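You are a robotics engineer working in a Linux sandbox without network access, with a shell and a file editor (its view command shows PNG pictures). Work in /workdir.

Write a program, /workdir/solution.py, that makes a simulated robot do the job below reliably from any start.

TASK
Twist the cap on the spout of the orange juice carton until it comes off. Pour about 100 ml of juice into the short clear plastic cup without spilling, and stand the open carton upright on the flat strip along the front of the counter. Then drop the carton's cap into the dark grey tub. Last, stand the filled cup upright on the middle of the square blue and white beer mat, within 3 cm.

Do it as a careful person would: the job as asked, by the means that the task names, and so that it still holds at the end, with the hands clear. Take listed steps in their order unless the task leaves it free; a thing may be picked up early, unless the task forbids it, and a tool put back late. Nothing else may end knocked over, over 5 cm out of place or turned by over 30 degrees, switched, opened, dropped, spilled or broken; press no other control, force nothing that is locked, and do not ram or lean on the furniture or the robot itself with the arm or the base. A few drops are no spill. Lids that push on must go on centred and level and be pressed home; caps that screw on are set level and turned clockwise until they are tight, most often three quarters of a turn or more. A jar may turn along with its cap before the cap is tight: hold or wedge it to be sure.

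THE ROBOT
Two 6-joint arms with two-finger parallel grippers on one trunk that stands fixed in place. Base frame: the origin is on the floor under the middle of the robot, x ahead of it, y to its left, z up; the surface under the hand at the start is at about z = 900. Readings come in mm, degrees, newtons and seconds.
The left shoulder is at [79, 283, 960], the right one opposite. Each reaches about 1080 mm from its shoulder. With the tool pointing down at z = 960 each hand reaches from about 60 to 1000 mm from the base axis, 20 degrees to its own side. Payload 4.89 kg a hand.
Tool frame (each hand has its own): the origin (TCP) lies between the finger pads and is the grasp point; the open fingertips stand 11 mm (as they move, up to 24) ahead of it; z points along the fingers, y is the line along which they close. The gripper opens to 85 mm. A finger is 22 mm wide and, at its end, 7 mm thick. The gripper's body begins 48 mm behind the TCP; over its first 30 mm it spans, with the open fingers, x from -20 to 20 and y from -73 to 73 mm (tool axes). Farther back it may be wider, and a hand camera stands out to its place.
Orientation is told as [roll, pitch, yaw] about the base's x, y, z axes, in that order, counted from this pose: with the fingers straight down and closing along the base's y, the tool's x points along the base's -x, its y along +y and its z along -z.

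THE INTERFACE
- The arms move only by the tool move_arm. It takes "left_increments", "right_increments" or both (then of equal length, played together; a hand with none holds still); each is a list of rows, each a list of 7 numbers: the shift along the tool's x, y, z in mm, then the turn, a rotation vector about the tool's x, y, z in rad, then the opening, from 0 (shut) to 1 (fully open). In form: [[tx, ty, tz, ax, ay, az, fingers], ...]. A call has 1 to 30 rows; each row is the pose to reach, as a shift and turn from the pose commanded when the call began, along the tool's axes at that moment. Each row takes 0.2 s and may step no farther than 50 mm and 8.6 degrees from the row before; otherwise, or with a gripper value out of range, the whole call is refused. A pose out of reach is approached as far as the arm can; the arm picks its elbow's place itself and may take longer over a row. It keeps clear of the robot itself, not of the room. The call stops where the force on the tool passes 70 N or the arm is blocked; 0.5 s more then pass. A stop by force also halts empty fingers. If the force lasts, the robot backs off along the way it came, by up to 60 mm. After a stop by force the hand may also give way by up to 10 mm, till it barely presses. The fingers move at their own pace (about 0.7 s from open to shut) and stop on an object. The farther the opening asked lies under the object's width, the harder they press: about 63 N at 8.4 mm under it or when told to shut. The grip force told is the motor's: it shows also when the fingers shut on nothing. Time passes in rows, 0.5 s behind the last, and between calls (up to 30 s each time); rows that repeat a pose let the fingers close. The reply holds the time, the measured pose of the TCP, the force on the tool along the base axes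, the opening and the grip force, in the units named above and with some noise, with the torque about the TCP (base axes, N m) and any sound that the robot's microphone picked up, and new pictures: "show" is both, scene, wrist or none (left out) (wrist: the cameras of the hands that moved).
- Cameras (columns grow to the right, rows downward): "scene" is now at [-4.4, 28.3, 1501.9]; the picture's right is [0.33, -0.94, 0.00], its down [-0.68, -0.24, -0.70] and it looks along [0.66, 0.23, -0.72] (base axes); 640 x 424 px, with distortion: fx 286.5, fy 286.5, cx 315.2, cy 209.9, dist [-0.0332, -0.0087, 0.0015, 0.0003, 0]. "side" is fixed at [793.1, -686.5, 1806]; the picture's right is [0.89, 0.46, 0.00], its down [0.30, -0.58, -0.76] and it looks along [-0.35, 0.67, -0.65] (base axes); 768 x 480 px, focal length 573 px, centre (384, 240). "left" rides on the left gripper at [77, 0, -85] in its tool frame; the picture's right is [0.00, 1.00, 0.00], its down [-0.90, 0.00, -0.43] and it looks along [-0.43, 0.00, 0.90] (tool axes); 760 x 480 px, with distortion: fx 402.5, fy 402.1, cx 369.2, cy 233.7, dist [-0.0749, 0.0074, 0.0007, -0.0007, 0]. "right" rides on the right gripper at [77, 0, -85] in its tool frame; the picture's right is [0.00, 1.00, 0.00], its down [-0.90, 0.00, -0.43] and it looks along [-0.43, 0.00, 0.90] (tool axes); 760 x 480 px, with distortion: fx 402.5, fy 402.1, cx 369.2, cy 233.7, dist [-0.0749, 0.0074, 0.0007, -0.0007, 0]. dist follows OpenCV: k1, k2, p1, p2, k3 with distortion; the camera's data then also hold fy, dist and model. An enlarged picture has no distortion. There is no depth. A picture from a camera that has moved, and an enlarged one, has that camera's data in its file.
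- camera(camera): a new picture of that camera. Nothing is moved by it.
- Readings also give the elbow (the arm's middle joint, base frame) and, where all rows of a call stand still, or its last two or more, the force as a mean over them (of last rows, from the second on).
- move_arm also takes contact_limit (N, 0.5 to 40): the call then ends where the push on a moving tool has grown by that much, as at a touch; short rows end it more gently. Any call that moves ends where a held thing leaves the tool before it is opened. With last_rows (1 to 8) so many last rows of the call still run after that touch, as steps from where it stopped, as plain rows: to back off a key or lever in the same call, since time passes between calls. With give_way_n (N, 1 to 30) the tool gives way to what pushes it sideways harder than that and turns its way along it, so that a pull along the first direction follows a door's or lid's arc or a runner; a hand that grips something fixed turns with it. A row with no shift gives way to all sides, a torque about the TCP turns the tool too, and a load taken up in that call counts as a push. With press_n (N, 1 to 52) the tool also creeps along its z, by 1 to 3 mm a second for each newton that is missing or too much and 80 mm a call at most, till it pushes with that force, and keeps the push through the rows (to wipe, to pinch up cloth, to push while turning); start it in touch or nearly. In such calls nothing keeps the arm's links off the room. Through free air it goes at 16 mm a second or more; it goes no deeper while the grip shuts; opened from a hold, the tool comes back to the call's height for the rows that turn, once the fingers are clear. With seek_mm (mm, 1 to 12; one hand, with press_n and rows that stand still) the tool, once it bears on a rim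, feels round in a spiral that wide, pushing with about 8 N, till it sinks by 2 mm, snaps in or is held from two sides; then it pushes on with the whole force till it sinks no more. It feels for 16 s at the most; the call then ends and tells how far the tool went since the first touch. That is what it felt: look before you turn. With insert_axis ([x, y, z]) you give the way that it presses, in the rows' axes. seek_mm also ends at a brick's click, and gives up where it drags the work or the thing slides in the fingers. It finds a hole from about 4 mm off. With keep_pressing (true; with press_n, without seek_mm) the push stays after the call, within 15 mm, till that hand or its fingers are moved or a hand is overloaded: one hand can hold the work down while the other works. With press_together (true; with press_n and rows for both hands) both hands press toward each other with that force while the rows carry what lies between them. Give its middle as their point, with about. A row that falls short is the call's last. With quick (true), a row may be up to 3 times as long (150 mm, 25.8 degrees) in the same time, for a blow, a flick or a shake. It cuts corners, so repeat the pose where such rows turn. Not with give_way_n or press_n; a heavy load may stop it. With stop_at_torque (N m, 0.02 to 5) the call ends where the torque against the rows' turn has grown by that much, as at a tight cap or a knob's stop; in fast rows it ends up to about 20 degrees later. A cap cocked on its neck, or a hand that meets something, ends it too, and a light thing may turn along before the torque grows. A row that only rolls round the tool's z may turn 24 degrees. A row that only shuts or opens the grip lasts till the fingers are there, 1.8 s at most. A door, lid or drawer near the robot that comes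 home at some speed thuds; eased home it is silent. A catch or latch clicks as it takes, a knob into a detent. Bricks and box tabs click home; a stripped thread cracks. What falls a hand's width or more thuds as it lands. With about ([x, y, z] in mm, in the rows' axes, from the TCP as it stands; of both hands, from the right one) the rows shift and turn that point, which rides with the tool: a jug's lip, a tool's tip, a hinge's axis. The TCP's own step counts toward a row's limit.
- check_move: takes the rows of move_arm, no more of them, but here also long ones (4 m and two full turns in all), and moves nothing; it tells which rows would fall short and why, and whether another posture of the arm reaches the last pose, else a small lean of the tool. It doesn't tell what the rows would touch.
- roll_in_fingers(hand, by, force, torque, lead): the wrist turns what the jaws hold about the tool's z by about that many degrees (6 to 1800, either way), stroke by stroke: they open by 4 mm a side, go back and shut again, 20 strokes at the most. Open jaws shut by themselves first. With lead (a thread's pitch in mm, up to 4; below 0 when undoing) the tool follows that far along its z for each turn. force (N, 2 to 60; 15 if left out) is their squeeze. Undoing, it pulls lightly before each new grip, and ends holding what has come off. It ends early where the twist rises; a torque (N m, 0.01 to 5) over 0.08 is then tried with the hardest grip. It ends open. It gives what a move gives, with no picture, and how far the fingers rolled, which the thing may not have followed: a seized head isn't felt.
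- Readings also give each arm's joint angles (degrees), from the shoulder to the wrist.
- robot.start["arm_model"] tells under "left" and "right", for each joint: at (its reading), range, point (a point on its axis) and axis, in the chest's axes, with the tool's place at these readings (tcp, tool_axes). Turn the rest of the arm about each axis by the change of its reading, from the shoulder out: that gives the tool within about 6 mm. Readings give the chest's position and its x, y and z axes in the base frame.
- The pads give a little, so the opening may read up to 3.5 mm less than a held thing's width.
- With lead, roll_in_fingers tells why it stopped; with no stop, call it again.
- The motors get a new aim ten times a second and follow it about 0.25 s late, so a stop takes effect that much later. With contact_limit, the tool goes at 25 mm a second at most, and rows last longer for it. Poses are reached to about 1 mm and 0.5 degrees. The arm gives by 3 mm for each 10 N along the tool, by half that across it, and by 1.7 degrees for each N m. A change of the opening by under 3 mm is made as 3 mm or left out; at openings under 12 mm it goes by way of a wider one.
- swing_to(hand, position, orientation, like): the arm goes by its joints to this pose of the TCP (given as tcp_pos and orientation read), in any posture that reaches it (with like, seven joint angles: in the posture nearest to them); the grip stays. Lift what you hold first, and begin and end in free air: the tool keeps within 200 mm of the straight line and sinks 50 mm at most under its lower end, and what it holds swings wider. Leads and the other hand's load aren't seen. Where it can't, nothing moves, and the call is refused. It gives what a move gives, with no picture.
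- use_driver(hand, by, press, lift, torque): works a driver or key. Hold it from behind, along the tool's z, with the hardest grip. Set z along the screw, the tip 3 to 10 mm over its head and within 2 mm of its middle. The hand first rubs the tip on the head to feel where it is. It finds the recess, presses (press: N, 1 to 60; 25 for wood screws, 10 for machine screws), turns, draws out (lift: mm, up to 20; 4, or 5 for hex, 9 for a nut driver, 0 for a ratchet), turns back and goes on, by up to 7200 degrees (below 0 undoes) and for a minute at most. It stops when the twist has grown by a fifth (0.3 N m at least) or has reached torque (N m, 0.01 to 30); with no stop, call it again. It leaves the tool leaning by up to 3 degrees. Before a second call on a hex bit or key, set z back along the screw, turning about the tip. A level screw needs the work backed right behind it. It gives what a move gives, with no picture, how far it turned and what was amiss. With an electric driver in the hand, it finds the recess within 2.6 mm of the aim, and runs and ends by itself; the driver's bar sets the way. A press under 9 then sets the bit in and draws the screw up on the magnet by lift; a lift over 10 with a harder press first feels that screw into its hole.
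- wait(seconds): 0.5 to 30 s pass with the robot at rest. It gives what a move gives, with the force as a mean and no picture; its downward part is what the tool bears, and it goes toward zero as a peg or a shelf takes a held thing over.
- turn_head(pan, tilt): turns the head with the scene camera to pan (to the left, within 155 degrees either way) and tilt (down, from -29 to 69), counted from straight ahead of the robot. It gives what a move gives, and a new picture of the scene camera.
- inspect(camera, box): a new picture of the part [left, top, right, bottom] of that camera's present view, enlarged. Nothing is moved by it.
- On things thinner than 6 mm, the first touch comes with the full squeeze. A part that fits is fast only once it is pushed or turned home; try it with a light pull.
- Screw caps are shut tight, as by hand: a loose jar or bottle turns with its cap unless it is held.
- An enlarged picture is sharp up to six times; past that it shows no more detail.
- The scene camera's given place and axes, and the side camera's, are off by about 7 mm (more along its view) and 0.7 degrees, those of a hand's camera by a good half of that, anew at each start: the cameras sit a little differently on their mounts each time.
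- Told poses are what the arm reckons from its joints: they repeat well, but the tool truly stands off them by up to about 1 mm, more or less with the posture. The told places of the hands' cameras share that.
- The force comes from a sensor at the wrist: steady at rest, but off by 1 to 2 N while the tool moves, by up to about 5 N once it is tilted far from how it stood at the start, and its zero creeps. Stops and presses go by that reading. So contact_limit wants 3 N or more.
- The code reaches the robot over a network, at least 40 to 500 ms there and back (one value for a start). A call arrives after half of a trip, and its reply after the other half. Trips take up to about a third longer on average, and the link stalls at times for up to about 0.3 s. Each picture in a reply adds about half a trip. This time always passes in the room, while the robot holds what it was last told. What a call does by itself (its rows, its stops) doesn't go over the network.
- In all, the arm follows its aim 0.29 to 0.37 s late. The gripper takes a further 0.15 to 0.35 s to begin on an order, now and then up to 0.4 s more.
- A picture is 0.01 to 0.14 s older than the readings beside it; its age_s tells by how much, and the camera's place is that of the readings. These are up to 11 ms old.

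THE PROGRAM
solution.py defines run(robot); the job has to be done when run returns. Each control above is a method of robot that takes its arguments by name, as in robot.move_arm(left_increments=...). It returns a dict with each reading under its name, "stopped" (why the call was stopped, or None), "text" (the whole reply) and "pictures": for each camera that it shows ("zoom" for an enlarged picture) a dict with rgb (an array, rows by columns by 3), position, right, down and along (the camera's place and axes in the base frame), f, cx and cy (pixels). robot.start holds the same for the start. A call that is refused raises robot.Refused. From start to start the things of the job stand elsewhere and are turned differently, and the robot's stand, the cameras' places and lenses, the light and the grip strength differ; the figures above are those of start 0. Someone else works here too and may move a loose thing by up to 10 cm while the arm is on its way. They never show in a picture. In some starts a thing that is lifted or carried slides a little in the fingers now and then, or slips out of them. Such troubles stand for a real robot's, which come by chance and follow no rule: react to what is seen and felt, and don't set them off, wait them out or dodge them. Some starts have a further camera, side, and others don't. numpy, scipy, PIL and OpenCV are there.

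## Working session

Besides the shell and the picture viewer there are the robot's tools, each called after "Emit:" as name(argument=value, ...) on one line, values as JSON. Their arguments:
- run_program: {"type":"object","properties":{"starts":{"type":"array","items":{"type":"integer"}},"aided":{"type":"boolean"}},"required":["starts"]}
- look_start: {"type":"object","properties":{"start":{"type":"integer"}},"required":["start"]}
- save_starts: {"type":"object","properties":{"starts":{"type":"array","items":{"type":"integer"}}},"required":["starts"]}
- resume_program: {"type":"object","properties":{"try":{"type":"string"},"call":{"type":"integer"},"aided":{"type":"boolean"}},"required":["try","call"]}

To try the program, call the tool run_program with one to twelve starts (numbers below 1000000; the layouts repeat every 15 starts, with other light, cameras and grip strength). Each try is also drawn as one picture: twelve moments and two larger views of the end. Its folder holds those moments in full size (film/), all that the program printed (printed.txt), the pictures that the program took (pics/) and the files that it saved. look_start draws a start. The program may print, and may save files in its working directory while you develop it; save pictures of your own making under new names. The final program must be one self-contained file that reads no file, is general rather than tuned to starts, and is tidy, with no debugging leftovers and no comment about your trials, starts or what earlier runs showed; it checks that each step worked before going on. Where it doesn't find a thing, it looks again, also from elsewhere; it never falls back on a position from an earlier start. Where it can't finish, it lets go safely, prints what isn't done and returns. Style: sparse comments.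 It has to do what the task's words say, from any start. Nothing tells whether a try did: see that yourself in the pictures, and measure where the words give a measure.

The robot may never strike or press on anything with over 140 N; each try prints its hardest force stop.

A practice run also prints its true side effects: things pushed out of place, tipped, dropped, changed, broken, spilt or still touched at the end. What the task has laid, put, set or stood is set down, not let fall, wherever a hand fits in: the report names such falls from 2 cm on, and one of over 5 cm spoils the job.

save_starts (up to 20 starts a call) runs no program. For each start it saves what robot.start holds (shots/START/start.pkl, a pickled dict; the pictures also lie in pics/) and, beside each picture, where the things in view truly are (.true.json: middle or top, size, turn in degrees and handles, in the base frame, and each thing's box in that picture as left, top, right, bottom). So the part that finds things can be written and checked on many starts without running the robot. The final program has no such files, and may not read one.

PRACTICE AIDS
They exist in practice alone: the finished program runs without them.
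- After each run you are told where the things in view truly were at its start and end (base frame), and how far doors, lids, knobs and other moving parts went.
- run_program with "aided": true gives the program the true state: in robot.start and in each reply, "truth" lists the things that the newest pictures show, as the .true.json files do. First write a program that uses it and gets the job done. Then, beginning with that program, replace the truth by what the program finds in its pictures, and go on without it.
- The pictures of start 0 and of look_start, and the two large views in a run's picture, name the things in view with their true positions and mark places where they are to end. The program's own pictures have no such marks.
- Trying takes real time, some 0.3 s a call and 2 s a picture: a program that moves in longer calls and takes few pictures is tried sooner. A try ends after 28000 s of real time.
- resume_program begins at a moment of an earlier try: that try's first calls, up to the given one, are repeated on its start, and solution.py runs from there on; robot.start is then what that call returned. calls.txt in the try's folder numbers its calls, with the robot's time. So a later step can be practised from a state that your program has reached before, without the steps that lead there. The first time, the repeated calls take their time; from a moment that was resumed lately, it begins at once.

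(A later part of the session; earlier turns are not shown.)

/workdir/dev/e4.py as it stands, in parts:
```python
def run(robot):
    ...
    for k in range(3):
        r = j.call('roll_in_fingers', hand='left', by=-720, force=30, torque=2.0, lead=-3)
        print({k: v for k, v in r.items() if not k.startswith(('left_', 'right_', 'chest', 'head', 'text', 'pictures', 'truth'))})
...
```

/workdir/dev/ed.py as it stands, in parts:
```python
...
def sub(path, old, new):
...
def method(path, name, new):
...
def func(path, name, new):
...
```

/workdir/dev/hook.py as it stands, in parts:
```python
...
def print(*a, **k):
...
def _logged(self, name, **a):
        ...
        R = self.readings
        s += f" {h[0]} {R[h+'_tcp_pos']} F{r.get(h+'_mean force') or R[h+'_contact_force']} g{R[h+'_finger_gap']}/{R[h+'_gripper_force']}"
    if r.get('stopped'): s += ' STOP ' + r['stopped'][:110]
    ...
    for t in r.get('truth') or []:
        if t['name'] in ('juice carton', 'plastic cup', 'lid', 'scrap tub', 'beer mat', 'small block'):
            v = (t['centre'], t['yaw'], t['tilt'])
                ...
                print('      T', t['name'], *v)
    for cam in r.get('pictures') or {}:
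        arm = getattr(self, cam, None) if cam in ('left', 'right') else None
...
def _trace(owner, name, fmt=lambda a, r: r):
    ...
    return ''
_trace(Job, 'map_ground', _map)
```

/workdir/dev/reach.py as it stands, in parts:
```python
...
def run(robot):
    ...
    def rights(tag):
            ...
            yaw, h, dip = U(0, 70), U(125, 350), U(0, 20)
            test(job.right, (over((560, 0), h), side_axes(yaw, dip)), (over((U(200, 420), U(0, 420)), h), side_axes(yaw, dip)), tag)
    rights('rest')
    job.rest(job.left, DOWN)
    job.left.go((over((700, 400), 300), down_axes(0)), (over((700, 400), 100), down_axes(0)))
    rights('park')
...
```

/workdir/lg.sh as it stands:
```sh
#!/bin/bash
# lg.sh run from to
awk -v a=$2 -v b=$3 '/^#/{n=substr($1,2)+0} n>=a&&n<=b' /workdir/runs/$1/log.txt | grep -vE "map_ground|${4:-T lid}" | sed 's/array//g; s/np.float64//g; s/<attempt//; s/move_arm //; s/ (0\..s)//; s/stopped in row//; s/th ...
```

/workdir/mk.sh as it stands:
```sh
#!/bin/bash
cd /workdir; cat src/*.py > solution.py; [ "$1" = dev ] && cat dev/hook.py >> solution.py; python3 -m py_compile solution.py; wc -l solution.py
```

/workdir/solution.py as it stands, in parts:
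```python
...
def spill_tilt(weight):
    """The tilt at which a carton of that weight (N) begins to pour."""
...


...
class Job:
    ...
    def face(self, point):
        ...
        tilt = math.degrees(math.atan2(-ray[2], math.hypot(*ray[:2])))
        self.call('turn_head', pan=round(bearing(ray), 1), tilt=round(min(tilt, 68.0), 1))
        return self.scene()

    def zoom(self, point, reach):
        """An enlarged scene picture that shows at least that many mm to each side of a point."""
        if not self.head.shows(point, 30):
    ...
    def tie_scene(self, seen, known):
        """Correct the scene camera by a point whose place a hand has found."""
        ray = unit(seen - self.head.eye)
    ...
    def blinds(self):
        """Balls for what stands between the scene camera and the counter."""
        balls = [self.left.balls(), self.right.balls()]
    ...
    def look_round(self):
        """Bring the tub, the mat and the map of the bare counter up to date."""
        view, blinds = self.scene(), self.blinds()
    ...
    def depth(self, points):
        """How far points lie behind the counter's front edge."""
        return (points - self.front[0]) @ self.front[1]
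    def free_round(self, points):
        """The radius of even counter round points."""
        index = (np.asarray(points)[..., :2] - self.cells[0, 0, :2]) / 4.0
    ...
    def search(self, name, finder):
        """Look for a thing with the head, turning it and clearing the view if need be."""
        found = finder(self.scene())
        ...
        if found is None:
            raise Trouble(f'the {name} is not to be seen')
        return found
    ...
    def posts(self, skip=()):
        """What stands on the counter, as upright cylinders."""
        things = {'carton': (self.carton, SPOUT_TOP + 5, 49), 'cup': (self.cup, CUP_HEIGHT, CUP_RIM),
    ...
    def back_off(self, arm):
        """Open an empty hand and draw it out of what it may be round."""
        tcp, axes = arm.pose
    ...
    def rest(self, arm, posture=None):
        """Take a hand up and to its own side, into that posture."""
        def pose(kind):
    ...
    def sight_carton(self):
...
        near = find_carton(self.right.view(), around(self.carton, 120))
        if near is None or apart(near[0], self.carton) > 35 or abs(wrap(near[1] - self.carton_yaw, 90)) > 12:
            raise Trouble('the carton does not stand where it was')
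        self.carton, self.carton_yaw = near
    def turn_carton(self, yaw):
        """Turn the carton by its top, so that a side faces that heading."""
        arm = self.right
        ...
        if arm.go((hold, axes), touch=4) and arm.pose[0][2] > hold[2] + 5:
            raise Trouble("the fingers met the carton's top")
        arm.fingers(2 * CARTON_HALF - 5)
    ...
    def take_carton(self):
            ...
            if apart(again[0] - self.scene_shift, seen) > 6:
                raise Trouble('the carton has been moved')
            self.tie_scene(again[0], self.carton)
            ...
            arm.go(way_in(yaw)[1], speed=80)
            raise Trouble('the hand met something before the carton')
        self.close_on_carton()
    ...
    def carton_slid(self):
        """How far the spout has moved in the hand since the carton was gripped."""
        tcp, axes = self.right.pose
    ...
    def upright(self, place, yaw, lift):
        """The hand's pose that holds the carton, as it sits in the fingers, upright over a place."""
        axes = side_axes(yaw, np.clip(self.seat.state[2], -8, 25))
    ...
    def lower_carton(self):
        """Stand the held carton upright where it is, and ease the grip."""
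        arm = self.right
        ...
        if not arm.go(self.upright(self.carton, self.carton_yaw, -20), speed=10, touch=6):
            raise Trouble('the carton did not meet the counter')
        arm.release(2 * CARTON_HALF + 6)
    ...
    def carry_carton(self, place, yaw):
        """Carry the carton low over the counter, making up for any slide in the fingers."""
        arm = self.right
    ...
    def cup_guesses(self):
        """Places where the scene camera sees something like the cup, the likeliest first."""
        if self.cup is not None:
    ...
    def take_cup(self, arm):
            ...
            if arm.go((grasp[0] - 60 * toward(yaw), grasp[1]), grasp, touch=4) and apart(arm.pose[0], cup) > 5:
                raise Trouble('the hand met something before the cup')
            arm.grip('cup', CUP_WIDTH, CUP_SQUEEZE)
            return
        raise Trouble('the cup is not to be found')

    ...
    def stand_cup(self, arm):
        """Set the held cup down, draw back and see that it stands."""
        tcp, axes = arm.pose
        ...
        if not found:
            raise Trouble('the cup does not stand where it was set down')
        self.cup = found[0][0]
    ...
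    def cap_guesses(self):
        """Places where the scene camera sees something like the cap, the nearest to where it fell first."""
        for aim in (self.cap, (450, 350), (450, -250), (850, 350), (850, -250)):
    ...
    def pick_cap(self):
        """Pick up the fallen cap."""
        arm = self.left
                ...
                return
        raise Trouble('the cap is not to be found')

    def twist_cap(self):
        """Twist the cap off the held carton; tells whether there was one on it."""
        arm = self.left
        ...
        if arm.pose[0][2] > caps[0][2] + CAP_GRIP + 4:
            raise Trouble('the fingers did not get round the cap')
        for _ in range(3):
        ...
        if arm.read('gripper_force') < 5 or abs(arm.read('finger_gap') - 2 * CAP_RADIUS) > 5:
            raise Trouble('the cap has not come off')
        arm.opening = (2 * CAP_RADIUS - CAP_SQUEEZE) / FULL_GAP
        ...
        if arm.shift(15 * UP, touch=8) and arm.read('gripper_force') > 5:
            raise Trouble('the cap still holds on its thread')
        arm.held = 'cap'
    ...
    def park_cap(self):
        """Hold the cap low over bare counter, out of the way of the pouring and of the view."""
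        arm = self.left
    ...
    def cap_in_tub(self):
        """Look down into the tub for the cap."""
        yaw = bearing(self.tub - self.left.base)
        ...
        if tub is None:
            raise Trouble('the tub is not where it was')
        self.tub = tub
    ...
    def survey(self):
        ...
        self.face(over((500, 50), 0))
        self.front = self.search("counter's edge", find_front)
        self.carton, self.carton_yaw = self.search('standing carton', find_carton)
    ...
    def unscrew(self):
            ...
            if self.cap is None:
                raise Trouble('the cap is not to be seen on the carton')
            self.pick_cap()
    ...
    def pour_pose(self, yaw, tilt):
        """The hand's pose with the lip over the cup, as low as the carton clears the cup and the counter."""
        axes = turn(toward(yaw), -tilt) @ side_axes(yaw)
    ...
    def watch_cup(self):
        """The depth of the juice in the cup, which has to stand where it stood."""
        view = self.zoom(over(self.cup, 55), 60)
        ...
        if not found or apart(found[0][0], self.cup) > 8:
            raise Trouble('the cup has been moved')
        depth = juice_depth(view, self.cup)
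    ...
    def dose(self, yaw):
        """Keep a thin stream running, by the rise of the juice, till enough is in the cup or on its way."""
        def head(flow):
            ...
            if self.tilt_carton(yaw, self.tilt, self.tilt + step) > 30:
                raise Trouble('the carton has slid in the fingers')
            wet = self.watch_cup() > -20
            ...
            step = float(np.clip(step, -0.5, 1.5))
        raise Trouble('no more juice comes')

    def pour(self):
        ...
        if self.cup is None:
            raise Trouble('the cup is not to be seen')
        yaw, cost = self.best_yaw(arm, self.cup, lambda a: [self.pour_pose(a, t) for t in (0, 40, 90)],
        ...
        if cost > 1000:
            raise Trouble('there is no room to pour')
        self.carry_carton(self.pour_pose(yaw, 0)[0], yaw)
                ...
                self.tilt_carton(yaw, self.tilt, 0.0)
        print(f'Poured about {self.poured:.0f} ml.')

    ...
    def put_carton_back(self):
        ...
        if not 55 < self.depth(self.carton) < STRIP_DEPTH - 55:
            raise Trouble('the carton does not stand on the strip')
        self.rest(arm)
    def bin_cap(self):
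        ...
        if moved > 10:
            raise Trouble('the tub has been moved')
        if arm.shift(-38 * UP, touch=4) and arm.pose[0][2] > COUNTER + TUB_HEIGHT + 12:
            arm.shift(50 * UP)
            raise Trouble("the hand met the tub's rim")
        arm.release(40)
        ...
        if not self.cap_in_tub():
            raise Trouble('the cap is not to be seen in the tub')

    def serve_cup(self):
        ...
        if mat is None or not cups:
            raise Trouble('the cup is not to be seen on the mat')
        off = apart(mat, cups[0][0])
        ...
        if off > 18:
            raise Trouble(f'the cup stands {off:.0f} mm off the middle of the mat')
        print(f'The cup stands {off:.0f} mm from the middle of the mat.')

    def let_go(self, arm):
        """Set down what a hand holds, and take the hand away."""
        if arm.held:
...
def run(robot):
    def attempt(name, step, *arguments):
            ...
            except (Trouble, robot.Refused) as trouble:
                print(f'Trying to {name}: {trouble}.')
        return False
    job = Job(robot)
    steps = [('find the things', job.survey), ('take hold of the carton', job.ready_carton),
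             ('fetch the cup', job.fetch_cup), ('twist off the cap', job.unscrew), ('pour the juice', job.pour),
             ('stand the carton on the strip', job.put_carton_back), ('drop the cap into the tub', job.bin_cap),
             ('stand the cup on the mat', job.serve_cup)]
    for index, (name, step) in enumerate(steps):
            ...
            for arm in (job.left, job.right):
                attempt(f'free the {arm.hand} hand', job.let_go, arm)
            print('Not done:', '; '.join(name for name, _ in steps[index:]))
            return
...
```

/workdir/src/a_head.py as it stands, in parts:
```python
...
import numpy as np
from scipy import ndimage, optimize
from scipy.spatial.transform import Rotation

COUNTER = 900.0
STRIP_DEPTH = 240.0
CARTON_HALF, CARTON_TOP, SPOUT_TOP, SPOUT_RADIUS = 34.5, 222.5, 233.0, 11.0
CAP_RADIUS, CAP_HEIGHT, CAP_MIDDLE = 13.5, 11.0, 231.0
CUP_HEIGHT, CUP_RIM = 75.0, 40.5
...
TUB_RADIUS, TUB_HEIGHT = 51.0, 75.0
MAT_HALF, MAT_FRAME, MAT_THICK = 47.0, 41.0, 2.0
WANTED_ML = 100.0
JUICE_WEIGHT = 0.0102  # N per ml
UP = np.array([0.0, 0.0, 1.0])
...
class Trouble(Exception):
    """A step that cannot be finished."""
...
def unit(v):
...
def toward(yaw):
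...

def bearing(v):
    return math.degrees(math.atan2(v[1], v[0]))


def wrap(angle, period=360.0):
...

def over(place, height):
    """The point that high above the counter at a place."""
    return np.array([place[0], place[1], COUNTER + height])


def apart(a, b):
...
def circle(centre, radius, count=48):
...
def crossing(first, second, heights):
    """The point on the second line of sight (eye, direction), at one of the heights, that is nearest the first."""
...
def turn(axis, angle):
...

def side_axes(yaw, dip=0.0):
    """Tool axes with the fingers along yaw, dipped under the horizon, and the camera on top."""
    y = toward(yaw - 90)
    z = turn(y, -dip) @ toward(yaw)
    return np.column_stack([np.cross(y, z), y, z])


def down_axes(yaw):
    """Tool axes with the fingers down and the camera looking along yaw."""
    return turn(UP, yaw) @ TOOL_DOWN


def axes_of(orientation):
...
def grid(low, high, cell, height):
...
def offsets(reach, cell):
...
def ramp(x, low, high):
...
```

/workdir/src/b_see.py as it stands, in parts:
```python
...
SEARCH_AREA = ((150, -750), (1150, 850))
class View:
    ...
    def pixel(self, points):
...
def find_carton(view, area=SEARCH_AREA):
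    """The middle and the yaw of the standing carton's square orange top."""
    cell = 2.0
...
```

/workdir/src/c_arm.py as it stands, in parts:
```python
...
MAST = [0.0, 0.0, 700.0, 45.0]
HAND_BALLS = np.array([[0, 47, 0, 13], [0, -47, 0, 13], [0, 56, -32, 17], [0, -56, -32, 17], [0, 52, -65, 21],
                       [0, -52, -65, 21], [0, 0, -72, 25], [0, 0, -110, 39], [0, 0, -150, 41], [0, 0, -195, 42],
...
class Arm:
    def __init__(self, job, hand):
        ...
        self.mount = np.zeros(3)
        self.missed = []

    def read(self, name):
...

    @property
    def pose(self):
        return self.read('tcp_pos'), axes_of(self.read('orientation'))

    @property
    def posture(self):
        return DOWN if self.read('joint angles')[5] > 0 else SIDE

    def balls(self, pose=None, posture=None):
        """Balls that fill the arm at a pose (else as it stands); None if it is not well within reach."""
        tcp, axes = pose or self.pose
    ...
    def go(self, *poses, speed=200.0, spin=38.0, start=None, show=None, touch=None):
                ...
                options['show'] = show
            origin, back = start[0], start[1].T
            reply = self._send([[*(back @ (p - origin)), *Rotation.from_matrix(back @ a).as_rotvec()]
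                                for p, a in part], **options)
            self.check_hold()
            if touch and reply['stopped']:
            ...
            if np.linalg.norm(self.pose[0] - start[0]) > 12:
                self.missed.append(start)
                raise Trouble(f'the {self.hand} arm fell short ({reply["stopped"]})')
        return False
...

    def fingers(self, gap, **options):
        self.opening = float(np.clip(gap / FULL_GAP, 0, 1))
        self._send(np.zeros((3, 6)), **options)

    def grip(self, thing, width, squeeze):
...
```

```bash
cd /workdir && python3 - <<'E'
exec(open('dev/ed.py').read())
sub(A, "from scipy import ndimage, optimize\n", "from scipy import ndimage, optimize, sparse\nfrom scipy.sparse.csgraph import dijkstra\n")
func(A, 'bearing', '''
def bearing(v):
    return np.degrees(np.arctan2(v[..., 1], v[..., 0]))
''')
func(A, 'over', '''
def over(place, height):
    """The point that high above the counter at a place."""
    return np.asarray(place, float)[..., :2] @ np.eye(2, 3) + (COUNTER + height) * UP
''')
func(A, 'side_axes', '''
def side_axes(yaw, dip=0.0):
    """Tool axes with the fingers along yaw, dipped under the horizon, and the camera on top."""
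    y = toward(yaw - 90)
    z = toward(yaw) * math.cos(math.radians(dip)) - UP * math.sin(math.radians(dip))
    return np.stack([np.cross(y, z), y, z], -1)
''')
func(A, 'down_axes', '''
def down_axes(yaw):
    """Tool axes with the fingers down and the camera looking along yaw."""
    return side_axes(yaw + 180.0, 90.0)
''')
func(C, 'room', '''
def trace(poses, step=30.0):
    """The TCPs and the tool axes about every step along the way through poses."""
    way = [poses[0]]
    for a, b in zip(poses, poses[1:]):
        count = 1 + int(max(np.linalg.norm(a[0] - b[0]), 150 * np.abs(a[1] - b[1]).max()) / step)
        way += between(a, b, np.arange(1, count + 1) / count)
    return tuple(np.array(part) for part in zip(*way))


def room(balls, posts):
    """The least gap between balls (x, y, z, radius) and posts on the counter (x, y, height, radius)."""
    least = np.full(balls.shape[:-2], 1000.0)
    x, y, z, size = np.moveaxis(balls, -1, 0)
    for px, py, height, radius in posts:
        level = np.maximum(np.sqrt((x - px) ** 2 + (y - py) ** 2) - radius, 0)
        above = np.maximum(z - COUNTER - height, 0)
        least = np.minimum(least, (np.sqrt(level ** 2 + above ** 2) - size).min(-1))
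    return least


def arms_gap(first, second):
    """The least gap between the balls of two arms, less the margin that the robot keeps round its links."""
    a, b = first[..., :3], second[..., :3]
    squares = (a * a).sum(-1)[..., None] + (b * b).sum(-1)[..., None, :] - 2 * a @ np.swapaxes(b, -1, -2)
    a, b = (balls[..., 3] + 20 * (balls[..., 3] > 35) for balls in (first, second))
    return (np.sqrt(np.abs(squares)) - a[..., None] - b[..., None, :]).min((-1, -2))


def danger(gap):
    """What it costs to pass with that gap."""
    return 6 * ramp(gap, 45, 15) + 300 * ramp(gap, 15, 0)
''')
method(C, 'balls', '''
    def model(self, pose, posture=None):
        """Balls that fill the arm at a pose (or at many), and whether that is well within its reach."""
        tcp, axes = pose
        wrist = tcp - self.tool * axes[..., 2]
        span = np.maximum(apart(wrist, self.base), self.offsets[5])
        yaw = bearing(wrist - self.base) + self.outward * np.degrees(np.arcsin(self.offsets[5] / span))
        ahead, right = toward(yaw), toward(yaw - 90)
        inward = right * self.outward
        link = -(posture or self.posture) * np.cross(right, axes[..., 2])
        knuckle = wrist + self.knuckle * unit(link + 1e-9)

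        def lean(v):
            return np.arctan2((v * ahead).sum(-1), v[..., 2])

        out, up = ((knuckle - self.base) * ahead).sum(-1), knuckle[..., 2] - self.base[2]
        reach = np.hypot(out, up)
        slant = lean(knuckle - self.base) - np.arccos(
            np.clip((self.upper ** 2 + reach ** 2 - self.fore ** 2) / (2 * self.upper * reach), -1, 1))
        elbow = self.base + self.upper * (ahead * np.sin(slant)[..., None] + UP * np.cos(slant)[..., None])
        bend = np.degrees(lean(knuckle - elbow) - lean(link)) - 90
        within = ((260 < reach) & (reach < self.upper + self.fore - 6) & (out > 175) & (-60 < bend) & (bend < 265)
                  & (np.linalg.norm(link, axis=-1) > 0.3))
        chain = [self.base + self.offsets[1] * inward, elbow + self.offsets[1] * inward, elbow,
                 knuckle - self.offsets[5] * inward, knuckle, wrist]
        centres = np.concatenate([*(np.linspace(a, b, n, axis=-2) for a, b, n in zip(chain, chain[1:], LINK_BALLS)),
                                  tcp[..., None, :] + HAND_BALLS[:, :3] @ np.swapaxes(axes, -1, -2)], -2)
        radii = np.r_[np.repeat(LINK_RADII, LINK_BALLS), HAND_BALLS[:, 3]]
        return centres @ np.eye(3, 4) + np.outer(radii, [0, 0, 0, 1]), within

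    @property
    def balls(self):
        return self.model(self.pose)[0]

    def _rows(self, start, poses):
        back = start[1].T
        return {f'{self.hand}_increments': [
            [*map(float, back @ (tcp - start[0])), *map(float, Rotation.from_matrix(back @ axes).as_rotvec()),
             self.opening] for tcp, axes in poses]}

    def reaches(self, poses):
        return 'fall short' not in self.job.robot.check_move(**self._rows(self.pose, poses))['text']
''')
method(C, '_send', '')
sub(C, """            origin, back = start[0], start[1].T
            reply = self._send([[*(back @ (p - origin)), *Rotation.from_matrix(back @ a).as_rotvec()]
                                for p, a in part], **options)
""", """            reply = self.job.call('move_arm', **self._rows(start, part), **options)
""")
sub(C, "                self.missed.append(start)\n", "                self.job.margin += 10\n")
sub(C, "        self.missed = []\n", "")
sub(C, """    def fingers(self, gap, **options):
        self.opening = float(np.clip(gap / FULL_GAP, 0, 1))
        self._send(np.zeros((3, 6)), **options)
""", """    def fingers(self, gap):
        self.opening = float(np.clip(gap / FULL_GAP, 0, 1))
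        self.job.call('move_arm', **{f'{self.hand}_increments': [[0.0] * 6 + [self.opening]] * 3})
""")
sub(C, "HAND_BALLS = np", "LINK_BALLS, LINK_RADII = (8, 3, 8, 3, 3), (50, 66, 44, 50, 52)\nHAND_BALLS = np")
sub(C, """    @property
    def posture(self):""", """    @property
    def other(self):
        return self.job.right if self.hand == 'left' else self.job.left

    @property
    def heading(self):
        return bearing(self.pose[1][:, 2])

    @property
    def posture(self):""")
open(C, 'a').write('''

class Routes:
    """The safest ways on which an arm carries a thing low over the counter, to every place and heading."""

    def __init__(self, job, arm, pose_at, start, radius, height):
        self.start = np.r_[start[:2], arm.heading]
        ground = grid((200, -760), (1120, 700), 20.0, 0.0)
        swerves = np.arange(-50, 51, 10.0)
        self.places = np.repeat(ground.reshape(-1, 3), len(swerves), 0)
        self.swerves = np.resize(swerves, len(self.places))
        self.yaws = bearing(self.places - arm.base) + self.swerves

        posts, other = job.posts([arm.held]), arm.other.balls
        solid = np.vstack([posts, other[other[:, 2] - other[:, 3] < COUNTER + height + 40]])
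        gap = (apart(ground[:, :, None], solid) - solid[:, 3]).min(-1) - radius
        risk = danger(gap) + danger(job.depth(ground)) + 3 * ramp(job.free_round(ground), radius, radius - 20)
        self.risk = np.repeat(risk.ravel(), len(swerves)) + danger(job.gaps(arm, pose_at(self.places, self.yaws), posts))

        nodes = np.arange(len(self.places)).reshape(*ground.shape[:2], -1)
        links = []
        for step in list(itertools.product((1, 0, -1), repeat=3))[:13]:
            a, b = (nodes[tuple(slice(max(sign * s, 0), min(sign * s, 0) or None) for s in step)].ravel()
                    for sign in (1, -1))
            links.append((np.linalg.norm(np.multiply(step, (20, 20, 30))) * (1 + (self.risk[a] + self.risk[b]) / 2), a, b))
        cost, a, b = (np.concatenate(part) for part in zip(*links))
        first = np.argmin(np.hypot(apart(self.places, start), 2 * wrap(self.yaws - arm.heading)))
        graph = sparse.csr_matrix((cost, (a, b)), shape=(nodes.size,) * 2)
        self.costs, self.before = dijkstra(graph, directed=False, indices=first, return_predecessors=True)

    def best(self, cost, more=None):
        """The way to the cheapest end, by a cost for each place and a further one for places and headings."""
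        total = cost + 0.1 * self.costs + 10 * self.risk + abs(self.swerves)
        ends = np.argsort(total)[:3000]
        node = ends[np.argmin(total[ends] + (more(self.places[ends], self.yaws[ends]) if more else 0))]
        way = [np.r_[self.places[node, :2], self.yaws[node]]]
        while self.before[node] >= 0:
            node = self.before[node]
            way.append(np.r_[self.places[node, :2], self.yaws[node]])
        way = np.array([self.start, *way[-2:0:-1], way[0]])
        way[1:-1] = ndimage.gaussian_filter1d(way, 1.0, 0, mode='nearest')[1:-1]
        return way


def strides(way):
    """Places and headings along a way (x, y, yaw), a row of careful carrying apart."""
    run = np.r_[0, np.cumsum(np.linalg.norm(np.diff(way, axis=0) * (1, 1, 4), axis=1) + 1e-6)]
    marks = np.linspace(0, run[-1], 2 + int(run[-1] / 18))
    return [(over((x, y), 0), yaw) for x, y, yaw in zip(*(np.interp(marks, run, part) for part in way.T))]
''')
E
cat > src/d_job.py <<'E'


# ---------------------------------------------------------------- the job

CARTON_GRIP, CARTON_SQUEEZE, CARTON_RADIUS = 125.0, 9.5, 49.0
CUP_GRIP, CUP_WIDTH, CUP_SQUEEZE, CUP_DIP = 50.0, 75.5, 6.0, 20.0
CAP_GRIP, CAP_SQUEEZE = 17.0, 6.0
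CARRY = 12.0


def spill_tilt(weight):
    """The tilt at which a carton of that weight (N) begins to pour."""
    width, length, brim, spout = 67.0, 215.0, 43.5, 14.0
    air = max(width * length - (weight - 0.3) / JUICE_WEIGHT * 1000 / width, 0.0)
    if 2 * air < brim * length:
        return math.degrees(math.atan2(2 * air / brim + 2 * spout, brim))
    return math.degrees(math.atan2(length / 2 + spout, brim - air / length))


def carton_pose(place, yaw, lift=0.0, back=0.0, dip=0.0):
    return over(place, CARTON_GRIP + lift) - back * toward(yaw), side_axes(yaw, dip)


def carton_way_in(place, yaw):
    """The poses from which the carton is looked at, come at and gripped."""
    return [carton_pose(place, yaw, 175, 90, 15), carton_pose(place, yaw, 0, 80), carton_pose(place, yaw)]


def cup_pose(place, yaw, lift=0.0, back=0.0):
    return over(place, CUP_GRIP + lift) - back * toward(yaw), side_axes(yaw, CUP_DIP)


def cup_way_in(place, yaw):
    """The poses from which the cup is looked at, come at and gripped."""
    return [cup_pose(place, yaw, 100, 100), cup_pose(place, yaw, 15, 90), cup_pose(place, yaw)]


def top_pose(arm, place, height, swerve=0.0):
    return over(place, height), down_axes(bearing(place - arm.base) + swerve)


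class Job:
    def __init__(self, robot):
        self.robot = robot
        self.readings = dict(robot.start)
        self.pictures = dict(robot.start.get('pictures') or {})
        self.left, self.right = Arm(self, 'left'), Arm(self, 'right')
        self.head, self.scene_shift = None, np.zeros(3)
        self.front = self.carton = self.cap = self.cup = self.tub = self.mat = None
        self.carton_yaw = self.seat = self.tare = self.weight = None
        self.tilt, self.aimed, self.poured = 0.0, False, 0.0
        self.cells = grid(*SEARCH_AREA, 4.0, 0.0)
        self.plain = np.zeros(self.cells.shape[:2], bool)
        self.cluttered = np.zeros(self.cells.shape[:2], bool)
        self.free = np.zeros(self.cells.shape[:2])
        self.margin = 0.0

    def call(self, name, **arguments):
        reply = getattr(self.robot, name)(**arguments)
        if name not in ('camera', 'inspect'):
            self.readings.update(reply)
            self.pictures = {}
        self.pictures.update(reply.get('pictures') or {})
        if self.left.held == 'cap':
            self.cap = self.left.pose[0]
        return reply

    # ------------------------------------------------------------ looking

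    def picture(self, camera):
        if camera not in self.pictures:
            self.call('camera', camera=camera)
        return self.pictures[camera]

    def scene(self):
        self.head = View(self.picture('scene'), self.scene_shift)
        return self.head

    def face(self, point):
        ray = point - self.head.eye
        tilt = math.degrees(math.atan2(-ray[2], math.hypot(*ray[:2])))
        self.call('turn_head', pan=round(float(bearing(ray)), 1), tilt=round(min(tilt, 68.0), 1))
        return self.scene()

    def zoom(self, point, reach):
        """An enlarged scene picture that shows at least that many mm to each side of a point."""
        if not self.head.shows(point, 30):
            self.face(point)
        size = self.head.size
        half = size / 2 * np.clip(2 * reach * self.head.scale(point) / size[1], 1 / 6, 0.9)
        middle = np.clip(self.head.pixel(point), half, size - half)
        self.call('inspect', camera='scene', box=[int(v) for v in (*(middle - half), *(middle + half))])
        return View(self.pictures['zoom'], self.scene_shift)

    def tie_scene(self, seen, known):
        """Correct the scene camera by a point whose place a hand has found."""
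        ray = unit(seen - self.head.eye)
        error = known - seen
        self.scene_shift = self.scene_shift + error - ray * (error @ ray)

    def blinds(self):
        """Balls for what stands between the scene camera and the counter."""
        balls = [self.left.balls, self.right.balls]
        if self.carton is not None:
            balls.append([[*over(self.carton, h), CARTON_RADIUS] for h in np.linspace(25, CARTON_TOP, 7)])
        return np.vstack(balls)

    def look_round(self):
        """Bring the tub, the mat and the map of the bare counter up to date."""
        view, blinds = self.scene(), self.blinds()
        tub, mat = find_tub(view), find_mat(view)
        if tub is not None and not hidden(view.eye, tub, blinds):
            self.tub = tub
        if mat is not None and not hidden(view.eye, mat, blinds):
            self.mat = mat
        depth = self.depth(self.cells)
        seen = view.shows(self.cells, 6) & ~hidden(view.eye, self.cells, blinds) & (depth > 15)
        solid = (view.sample(view.sat, self.cells) > 0.4) | (view.sample(view.val, self.cells) < 0.3 * view.white)
        self.cluttered[seen] = ndimage.binary_opening(solid & seen, np.ones((7, 7)))[seen]
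        self.plain[seen] = plain_ground(view, self.cells)[seen]
        bare = (self.plain | (depth < STRIP_DEPTH)) & (depth > 0) & ~self.cluttered
        specks, _ = ndimage.label(~bare)
        self.free = 4.0 * ndimage.distance_transform_edt(bare | (np.bincount(specks.ravel())[specks] < 12))

    def depth(self, points):
        """How far points lie behind the counter's front edge."""
        return (points - self.front[0]) @ self.front[1]

    def free_round(self, points):
        """The radius of even counter round points."""
        index = (points[..., :2] - self.cells[0, 0, :2]) / 4.0
        return ndimage.map_coordinates(self.free, np.moveaxis(index, -1, 0), order=0)

    def search(self, name, finder):
        """Look for a thing with the head, turning it and clearing the view if need be."""
        found = finder(self.scene())
        for aim in ((500, 50), (500, 350), (500, -300)):
            if found is not None:
                return found
            for arm in (self.left, self.right):
                if not arm.held:
                    self.rest(arm)
            found = finder(self.face(over(aim, 0)))
            if found is None:
                found = finder(self.zoom(over(aim, 0), 250))
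        if found is None:
            raise Trouble(f'the {name} is not to be seen')
        return found

    # ------------------------------------------------------------ planning

    def posts(self, skip=()):
        """What stands on the counter, as upright cylinders."""
        things = {'carton': (self.carton, SPOUT_TOP + 5, CARTON_RADIUS), 'cup': (self.cup, CUP_HEIGHT, CUP_RIM),
                  'tub': (self.tub, TUB_HEIGHT, TUB_RADIUS + 4)}
        posts = [[*place[:2], height, radius] for name, (place, height, radius) in things.items()
                 if place is not None and name not in skip]
        others = self.cells[::5, ::5][self.cluttered[::5, ::5]]
        for place, _, _ in things.values():
            if place is not None:
                others = others[apart(others, place + 25 * toward(bearing(place - self.head.eye))) > 110]
        return np.array([MAST, *posts, *([x, y, 50, 15] for x, y, _ in others)])

    def gaps(self, arm, poses, posts, posture=None, alone=False):
        """The gap that an arm keeps at each of many poses; below 0 where it cannot go."""
        balls, within = arm.model(poses, posture)
        gaps = np.full(within.shape, -100.0)
        gaps[within] = room(balls[within], posts)
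        if not alone:
            gaps[within] = np.minimum(gaps[within], arms_gap(balls[within], arm.other.balls) - self.margin)
        return gaps

    def best_yaw(self, arm, place, poses_at, posts, yaws=None, alone=False):
        """The heading from which an arm best comes at a place from the side, and its cost."""
        direct = bearing(place - arm.base)
        cost, yaw = min(
            (abs(swerve) + 15 * danger(self.gaps(arm, trace(poses_at(place, direct + swerve)), posts, SIDE, alone).min()),
             direct + swerve) for swerve in (np.arange(-60, 61, 10.0) if yaws is None else wrap(yaws - direct)))
        return yaw, cost

    def access_cost(self, arm, poses, posts):
        """What it costs to take each of some poses, at many places."""
        return 15 * danger(np.min([self.gaps(arm, pose, posts) for pose in poses], 0))

    # ------------------------------------------------------------ moving

    def travel(self, arm, goal, **options):
        """Go to a pose by the way that keeps best clear of everything."""
        def raised(pose, height):
            if pose[0][2] >= COUNTER + height:
                return pose
            return over(pose[0], height), pose[1]

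        def cost(way):
            return (1 + danger(self.gaps(arm, trace([now, *way]), posts))).sum()

        now, posts = arm.pose, self.posts()
        level = max(now[0][2], goal[0][2]) - COUNTER
        ways = [[goal]]
        for height in {level, max(level, 160), max(level, TRAVEL_HEIGHT)}:
            up, down = raised(now, height), raised(goal, height)
            middle, axes = between(up, down, [0.5])[0]
            ways += [[down, goal], [up, down, goal]]
            for bulge in ([140, 0, 0], [0, 140 * arm.outward, 0]):
                ways += [[(middle + bulge, axes), down, goal], [up, (middle + bulge, axes), down, goal]]
        for way in sorted(ways, key=cost)[:6]:
            if arm.reaches(way):
                return arm.go(*way, **options)
        self.margin += 10
        raise Trouble(f'the {arm.hand} arm finds no way')

    def back_off(self, arm):
        """Open an empty hand and draw it out of what it may be round."""
        tcp = arm.pose[0]
        near = room(np.array([[*tcp, 0]]), self.posts()) < 25
        if arm.posture == DOWN:
            if near or tcp[2] < COUNTER + 60:
                arm.release(max(45.0, arm.opening * FULL_GAP + 15))
                arm.shift(70 * UP, speed=100)
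        elif near or arm.opening < 1:
            arm.release()
            arm.shift(-80 * toward(arm.heading) + 10 * UP, speed=70)

    def rest(self, arm, posture=None):
        """Take a hand up and to its own side, into that posture."""
        def pose(kind):
            if kind == DOWN:
                return over(arm.base + [420, 30 * arm.outward, 0], TRAVEL_HEIGHT + 40), down_axes(0)
            return over(arm.base + [530, 40 * arm.outward, 0], TRAVEL_HEIGHT + 20), side_axes(10 * arm.outward, 10)

        if not arm.held:
            self.back_off(arm)
        if np.linalg.norm(arm.pose[0] - pose(arm.posture)[0]) > 30:
            self.travel(arm, pose(arm.posture))
        if posture and posture != arm.posture:
            arm.swing(pose(posture), posture)
            arm.opening = 1.0

    # ------------------------------------------------------------ the carton

    def sight_carton(self):
        """Take the standing carton's exact place from the right hand's camera."""
        near = find_carton(self.right.view(), around(self.carton, 120))
        if near is None or apart(near[0], self.carton) > 35 or abs(wrap(near[1] - self.carton_yaw, 90)) > 12:
            raise Trouble('the carton does not stand where it was')
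        self.carton, self.carton_yaw = near

    def turn_carton(self, yaw):
        """Turn the carton by its top, so that a side faces that heading."""
        arm = self.right
        self.rest(arm, DOWN)
        direct = bearing(self.carton - arm.base)
        first = direct + wrap(self.carton_yaw - direct, 90)
        self.travel(arm, (over(self.carton, CARTON_TOP + 70), down_axes(first)), show='wrist')
        self.sight_carton()
        first += wrap(self.carton_yaw - first, 90)
        hold = over(self.carton, CARTON_TOP - 18)
        arm.go((hold + 45 * UP, down_axes(first)), speed=80)
        if arm.go((hold, down_axes(first)), touch=4) and arm.pose[0][2] > hold[2] + 5:
            raise Trouble("the fingers met the carton's top")
        arm.fingers(2 * CARTON_HALF - 5)
        arm.go((hold, down_axes(first + wrap(yaw - first, 90))), spin=20)
        arm.release()
        self.rest(arm, SIDE)

    def take_carton(self):
        arm = self.right
        arm.check_hold()
        if arm.held:
            return
        self.back_off(arm)
        if arm.posture != SIDE:
            self.rest(arm, SIDE)
        for last in (False, True):
            self.carton, self.carton_yaw = self.search('standing carton', find_carton)
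            posts = self.posts(['carton'])
            yaw, cost = self.best_yaw(arm, self.carton, carton_way_in, posts, self.carton_yaw + np.arange(4) * 90.0)
            easiest, least = self.best_yaw(arm, self.carton, carton_way_in, posts)
            if last or cost < least + 500:
                break
            self.turn_carton(easiest)
        seen = self.carton - self.scene_shift
        self.travel(arm, carton_way_in(self.carton, yaw)[0], show='wrist')
        self.sight_carton()
        _, before, hold = carton_way_in(self.carton, yaw + wrap(self.carton_yaw - yaw, 90))
        arm.go(before, speed=150, show='scene')
        again = find_carton(self.scene(), around(self.carton, 200))
        if again:
            if apart(again[0] - self.scene_shift, seen) > 6:
                raise Trouble('the carton has been moved')
            self.tie_scene(again[0], self.carton)
        if arm.go(hold, touch=4) and apart(arm.pose[0], self.carton) > 4:
            arm.go(before, speed=80)
            raise Trouble('the hand met something before the carton')
        self.close_on_carton()

    def close_on_carton(self):
        arm = self.right
        arm.fingers(2 * CARTON_HALF + 2)
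        self.tare = arm.load()
        arm.grip('carton', 2 * CARTON_HALF, CARTON_SQUEEZE)
        self.seat = Seat(arm.view(), *arm.pose)
        self.carton = arm.pose[0]

    def carton_slid(self):
        """How far the spout has moved in the hand since the carton was gripped."""
        tcp, axes = self.right.pose
        self.seat.update(self.right.view(), tcp, axes)
        self.carton = tcp + axes @ self.seat.place([0, 0, 0])
        spout = [SPOUT_TOP - CARTON_GRIP, 0, 0]
        return float(np.linalg.norm(self.seat.place(spout) - spout))

    def upright(self, place, yaw, lift=CARRY):
        """The hand's pose that holds the carton, as it sits in the fingers, upright over a place."""
        axes = side_axes(yaw, np.clip(self.seat.state[2], -8, 25))
        foot = self.seat.place([[-CARTON_GRIP, 0, CARTON_HALF], [-CARTON_GRIP, 0, -CARTON_HALF]]) @ axes.T
        return over(place - foot.mean(0), lift - foot[:, 2].min()), axes

    def lower_carton(self):
        """Stand the held carton upright where it is, and ease the grip."""
        arm = self.right
        self.carton_yaw = arm.heading
        if not arm.go(self.upright(self.carton, arm.heading, -20), speed=10, touch=6):
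            raise Trouble('the carton did not meet the counter')
        arm.release(2 * CARTON_HALF + 6)

    def carton_routes(self):
        self.carton_slid()
        return Routes(self, self.right, carton_pose, self.carton, CARTON_RADIUS, SPOUT_TOP)

    def carry_carton(self, way):
        """Carry the carton low over the counter, making up for any slide in the fingers."""
        stops = strides(way)
        for part in (*(stops[i:i + 9] for i in range(0, len(stops) - 1, 8)), stops[-1:]):
            self.right.go(*(self.upright(*stop) for stop in part), speed=100, spin=25, show='wrist')
            self.carton_slid()

    def strip_cost(self, places, depth):
        """What it costs to stand the carton at places, for one on the strip about that far from the edge."""
        return (0.5 * abs(self.depth(places) - depth) + 5000 * (abs(self.depth(places) - STRIP_DEPTH / 2) > 50)
                + 10 * danger(self.free_round(places) - CARTON_HALF)
                + 10 * danger(apart(places, self.mat) - MAT_HALF - CARTON_RADIUS))

    def bench_carton(self):
        """Stand the carton where both hands reach it and it leaves the way to the cup free, and grip it anew."""
        def access(places, yaws):
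            holding, _ = arm.model(carton_pose(places, yaws))
            cost = self.access_cost(arm, carton_way_in(places, yaws), self.posts(['carton'])) / 10
            for height in (SPOUT_TOP + 50, TRAVEL_HEIGHT + 40):
                twisting, within = self.left.model(top_pose(self.left, places, height), DOWN)
                cost += 8 * danger(np.where(within, arms_gap(holding, twisting), 0))
            return cost

        arm, routes = self.right, self.carton_routes()
        aside = routes.places[:, 1] - (self.left.base[1] + arm.base[1]) / 2
        self.carry_carton(routes.best(self.strip_cost(routes.places, 140) + abs(aside + 20) + np.maximum(aside, 0), access))
        self.lower_carton()
        arm.go(carton_pose(self.carton, self.carton_yaw), speed=50, spin=15)
        self.close_on_carton()

    # ------------------------------------------------------------ the cup

    def cup_guesses(self):
        """Places where the scene camera sees something like the cup, the likeliest first."""
        if self.cup is not None:
            yield from (place for place, _ in find_cups(self.zoom(self.cup, 130), self.cup, 150))
        for row in ((950, 0), (950, 450)), ((550, 0), (550, 400), (550, -400)):
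            rough, close = [], []
            for aim in row:
                rough += find_cups(self.zoom(over(aim, CUP_HEIGHT), 190), aim, 260, least=0.22)
            for place, _ in rough:
                if all(apart(place, other) > 60 for other in (self.tub, *(c[0] for c in close))):
                    close += find_cups(self.zoom(place, 80), place, 15, least=0.3)
            yield from (place for place, _ in sorted(close, key=lambda c: -c[1])[:3])

    def take_cup(self, arm):
        arm.check_hold()
        if arm.held:
            return
        self.back_off(arm)
        if arm.posture != SIDE:
            self.rest(arm, SIDE)
        for guess in self.cup_guesses():
            yaw, cost = self.best_yaw(arm, guess, cup_way_in, self.posts(['cup']))
            if cost > 4000:
                continue
            self.travel(arm, cup_way_in(guess, yaw)[0], show='wrist')
            high = arm.view()
            found = find_cups(high, guess, 50, least=0.3)
            if not found:
                continue
            arm.go(cup_way_in(found[0][0], yaw)[1], speed=120, show='wrist')
            cup = fit_rim([high, arm.view()], found[0][0], 25)
            if cup is None:
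                continue
            self.cup, foot = cup, cup[2] - COUNTER - CUP_HEIGHT
            if arm.go(cup_pose(cup, yaw, foot, 60), cup_pose(cup, yaw, foot), touch=4) and apart(arm.pose[0], cup) > 5:
                raise Trouble('the hand met something before the cup')
            arm.grip('cup', CUP_WIDTH, CUP_SQUEEZE)
            return
        raise Trouble('the cup is not to be found')

    def cup_routes(self, arm):
        return Routes(self, arm, cup_pose, arm.pose[0], CUP_RIM, CUP_HEIGHT)

    def carry_cup(self, arm, way):
        stops = strides(way)
        try:
            arm.go(cup_pose(*stops[0], CARRY), speed=40)
            arm.go(*(cup_pose(*stop, CARRY) for stop in stops[1:]), speed=100, spin=25)
        finally:
            self.cup = over(arm.pose[0], CUP_HEIGHT)

    def stand_cup(self, arm):
        """Set the held cup down, draw back and see that it stands."""
        (tcp, axes), yaw = arm.pose, arm.heading
        arm.go(cup_pose(tcp, yaw, -8), speed=10, touch=3)
        arm.release()
        arm.go((arm.pose[0] - 50 * toward(yaw), axes), cup_pose(tcp, yaw, 25, 80), speed=70, show='wrist')
        found = find_cups(arm.view(), tcp, 30, least=0.25)
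        if not found:
            raise Trouble('the cup does not stand where it was set down')
        self.cup = found[0][0]

    def plan_serving(self, posts):
        """The arm that best takes the cup to the mat, and the poses that it passes."""
        options = []
        for arm in (self.left, self.right):
            (take, cost), (put, more) = (self.best_yaw(arm, place, cup_way_in, posts, alone=True)
                                         for place in (self.cup, self.mat))
            poses = trace(cup_way_in(self.cup, take) + cup_way_in(self.mat, put)[::-1])
            tight = 200 * ramp(self.gaps(arm, poses, posts, SIDE, alone=True).min(), 60, 0)
            options.append((cost + more + tight, arm, poses))
        return min(options, key=lambda o: o[0])[1:]

    # ------------------------------------------------------------ the cap

    def cap_guesses(self):
        """Places where the scene camera sees something like the cap, the nearest to where it fell first."""
        for aim in (self.cap, (450, 350), (450, -250), (850, 350), (850, -250)):
            view = self.zoom(over(aim, 0), 230)
            caps = [c for c in find_caps(view, CAP_HEIGHT / 2)
                    if self.depth(c) > 0 and not hidden(view.eye, c, self.blinds())]
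            yield from sorted(caps, key=lambda c: apart(c, self.cap))
        yield over(self.cap, CAP_HEIGHT / 2)

    def pick_cap(self):
        """Pick up the fallen cap."""
        def cost(swerve):
            poses = trace([top_pose(arm, cap, height, swerve) for height in (110, 25)])
            return abs(swerve) - 20 * min(self.gaps(arm, poses, self.posts()).min(), 25)

        arm = self.left
        self.rest(arm, DOWN)
        arm.opening = 55 / FULL_GAP
        for cap in self.cap_guesses():
            swerve = min(range(-90, 91, 30), key=cost)
            if cost(swerve) > 300:
                continue
            axes, sights = top_pose(arm, cap, 0, swerve)[1], []
            for height in (110, 50):
                self.travel(arm, (over(cap, height), axes), show='wrist')
                view = arm.view()
                caps = [c for c in find_caps(view, CAP_HEIGHT / 2) if apart(c, cap) < height]
                if not caps:
                    break
                cap = caps[0]
                sights.append((view.eye, unit(cap - view.eye)))
            else:
                cap = crossing(*sights, COUNTER + np.arange(-15, 15.0))
                arm.go((over(cap, 45), axes), speed=60)
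                if arm.go((cap + (CAP_GRIP - 8) * UP, axes), speed=15, touch=4):
                    arm.shift(4 * UP)
                arm.grip('cap', 2 * CAP_RADIUS, CAP_SQUEEZE)
                arm.shift(25 * UP, speed=60)
                return
        raise Trouble('the cap is not to be found')

    def twist_cap(self):
        """Twist the cap off the held carton; tells whether there was one on it."""
        arm = self.left
        self.back_off(arm)
        self.take_carton()
        if arm.posture != DOWN:
            self.rest(arm, DOWN)
        spout, axes = top_pose(arm, self.carton, CAP_MIDDLE)
        arm.opening = 50 / FULL_GAP
        self.travel(arm, (spout + 90 * UP, axes))
        arm.go((spout + 45 * UP, axes), speed=100, show='wrist')
        caps = [c for c in find_caps(arm.view(), CAP_MIDDLE) if apart(c, spout) < 35]
        if not caps:
            return False
        arm.go((caps[0] + 35 * UP, axes), speed=60)
        arm.go((caps[0] + CAP_GRIP * UP, axes), touch=5)
        if arm.pose[0][2] > caps[0][2] + CAP_GRIP + 4:
            raise Trouble('the fingers did not get round the cap')
        for _ in range(3):
            self.call('roll_in_fingers', hand=arm.hand, by=-900, force=30, torque=2.0, lead=-3)
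            if arm.read('gripper_force') > 5:
                break
        if arm.read('gripper_force') < 5 or abs(arm.read('finger_gap') - 2 * CAP_RADIUS) > 5:
            raise Trouble('the cap has not come off')
        arm.opening = (2 * CAP_RADIUS - CAP_SQUEEZE) / FULL_GAP
        self.cap = caps[0]
        if arm.shift(15 * UP, touch=8) and arm.read('gripper_force') > 5:
            raise Trouble('the cap still holds on its thread')
        arm.held = 'cap'
        arm.shift(15 * UP, speed=60)
        return True

    def park_cap(self):
        """Hold the cap low over bare counter, out of the way of the pouring and of the view."""
        arm = self.left
        places = self.cells[::4, ::4].reshape(-1, 3)
        cost = (3 * np.maximum(260 - (places - self.cup)[:, 1], 0) + 0.5 * abs(apart(places, arm.base) - 400)
                + 4 * np.maximum(80 - self.free_round(places), 0) + 2 * np.maximum(150 - self.depth(places), 0)
                + 0.3 * apart(places, arm.pose[0]) + 15 * danger(self.gaps(arm, top_pose(arm, places, 45), self.posts())))
        for place, _ in peaks(-cost, places, 15, -2000):
            pose = top_pose(arm, place, 45)
            if not hidden(self.head.eye, circle(self.cup, 60), arm.model(pose)[0]).any():
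                self.travel(arm, top_pose(arm, place, 110))
                arm.go(pose, touch=5)
                return
        self.rest(arm)

    def cap_in_tub(self):
        """Look down into the tub for the cap."""
        tcp, axes = top_pose(self.left, self.tub, TUB_HEIGHT + 70)
        self.travel(self.left, (tcp - 55 * axes[:, 0], axes), show='wrist')
        view = self.left.view()
        tub = find_tub(view, around(self.tub, 150))
        if tub is None:
            raise Trouble('the tub is not where it was')
        self.tub = tub
        floor = grid(*around(tub, TUB_RADIUS), 1.0, CAP_HEIGHT)
        return (view.sample(view.warm(37, 62), floor) * (apart(floor, tub) < TUB_RADIUS)).sum() > 150

    # ------------------------------------------------------------ pouring

    def pour_pose(self, yaw, tilt):
        """The hand's pose with the lip over the cup, as low as the carton clears the cup and the counter."""
        axes = turn(toward(yaw), -tilt) @ side_axes(yaw)
        lip = self.seat.place([SPOUT_TOP - CARTON_GRIP, -SPOUT_RADIUS, 0])
        underside = self.seat.place([[h - CARTON_GRIP, -CARTON_HALF, z] for h in np.linspace(0, CARTON_TOP, 60)
                                     for z in (-CARTON_HALF, 0, CARTON_HALF)])
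        aim = over(self.cup, 0) + toward(yaw - 90) * np.interp(tilt, [0, 35], [115, 10])
        underside = aim + (underside - lip) @ axes.T
        floor = COUNTER + CARRY + CUP_HEIGHT * ramp(apart(underside, self.cup), CUP_RIM + 25, CUP_RIM + 8)
        return aim + (floor - underside[:, 2]).max() * UP - axes @ lip, axes

    def tilt_carton(self, yaw, tilt, spin=18.0):
        count = math.ceil(abs(tilt - self.tilt) / (spin * ROW_TIME) + 1e-6)
        poses = [self.pour_pose(yaw, t) for t in np.linspace(self.tilt, tilt, count + 1)]
        self.right.go(*poses[1:], show='wrist', start=poses[0] if count == 1 and self.aimed else None)
        self.tilt = tilt
        before = self.seat.state
        slid = self.carton_slid()
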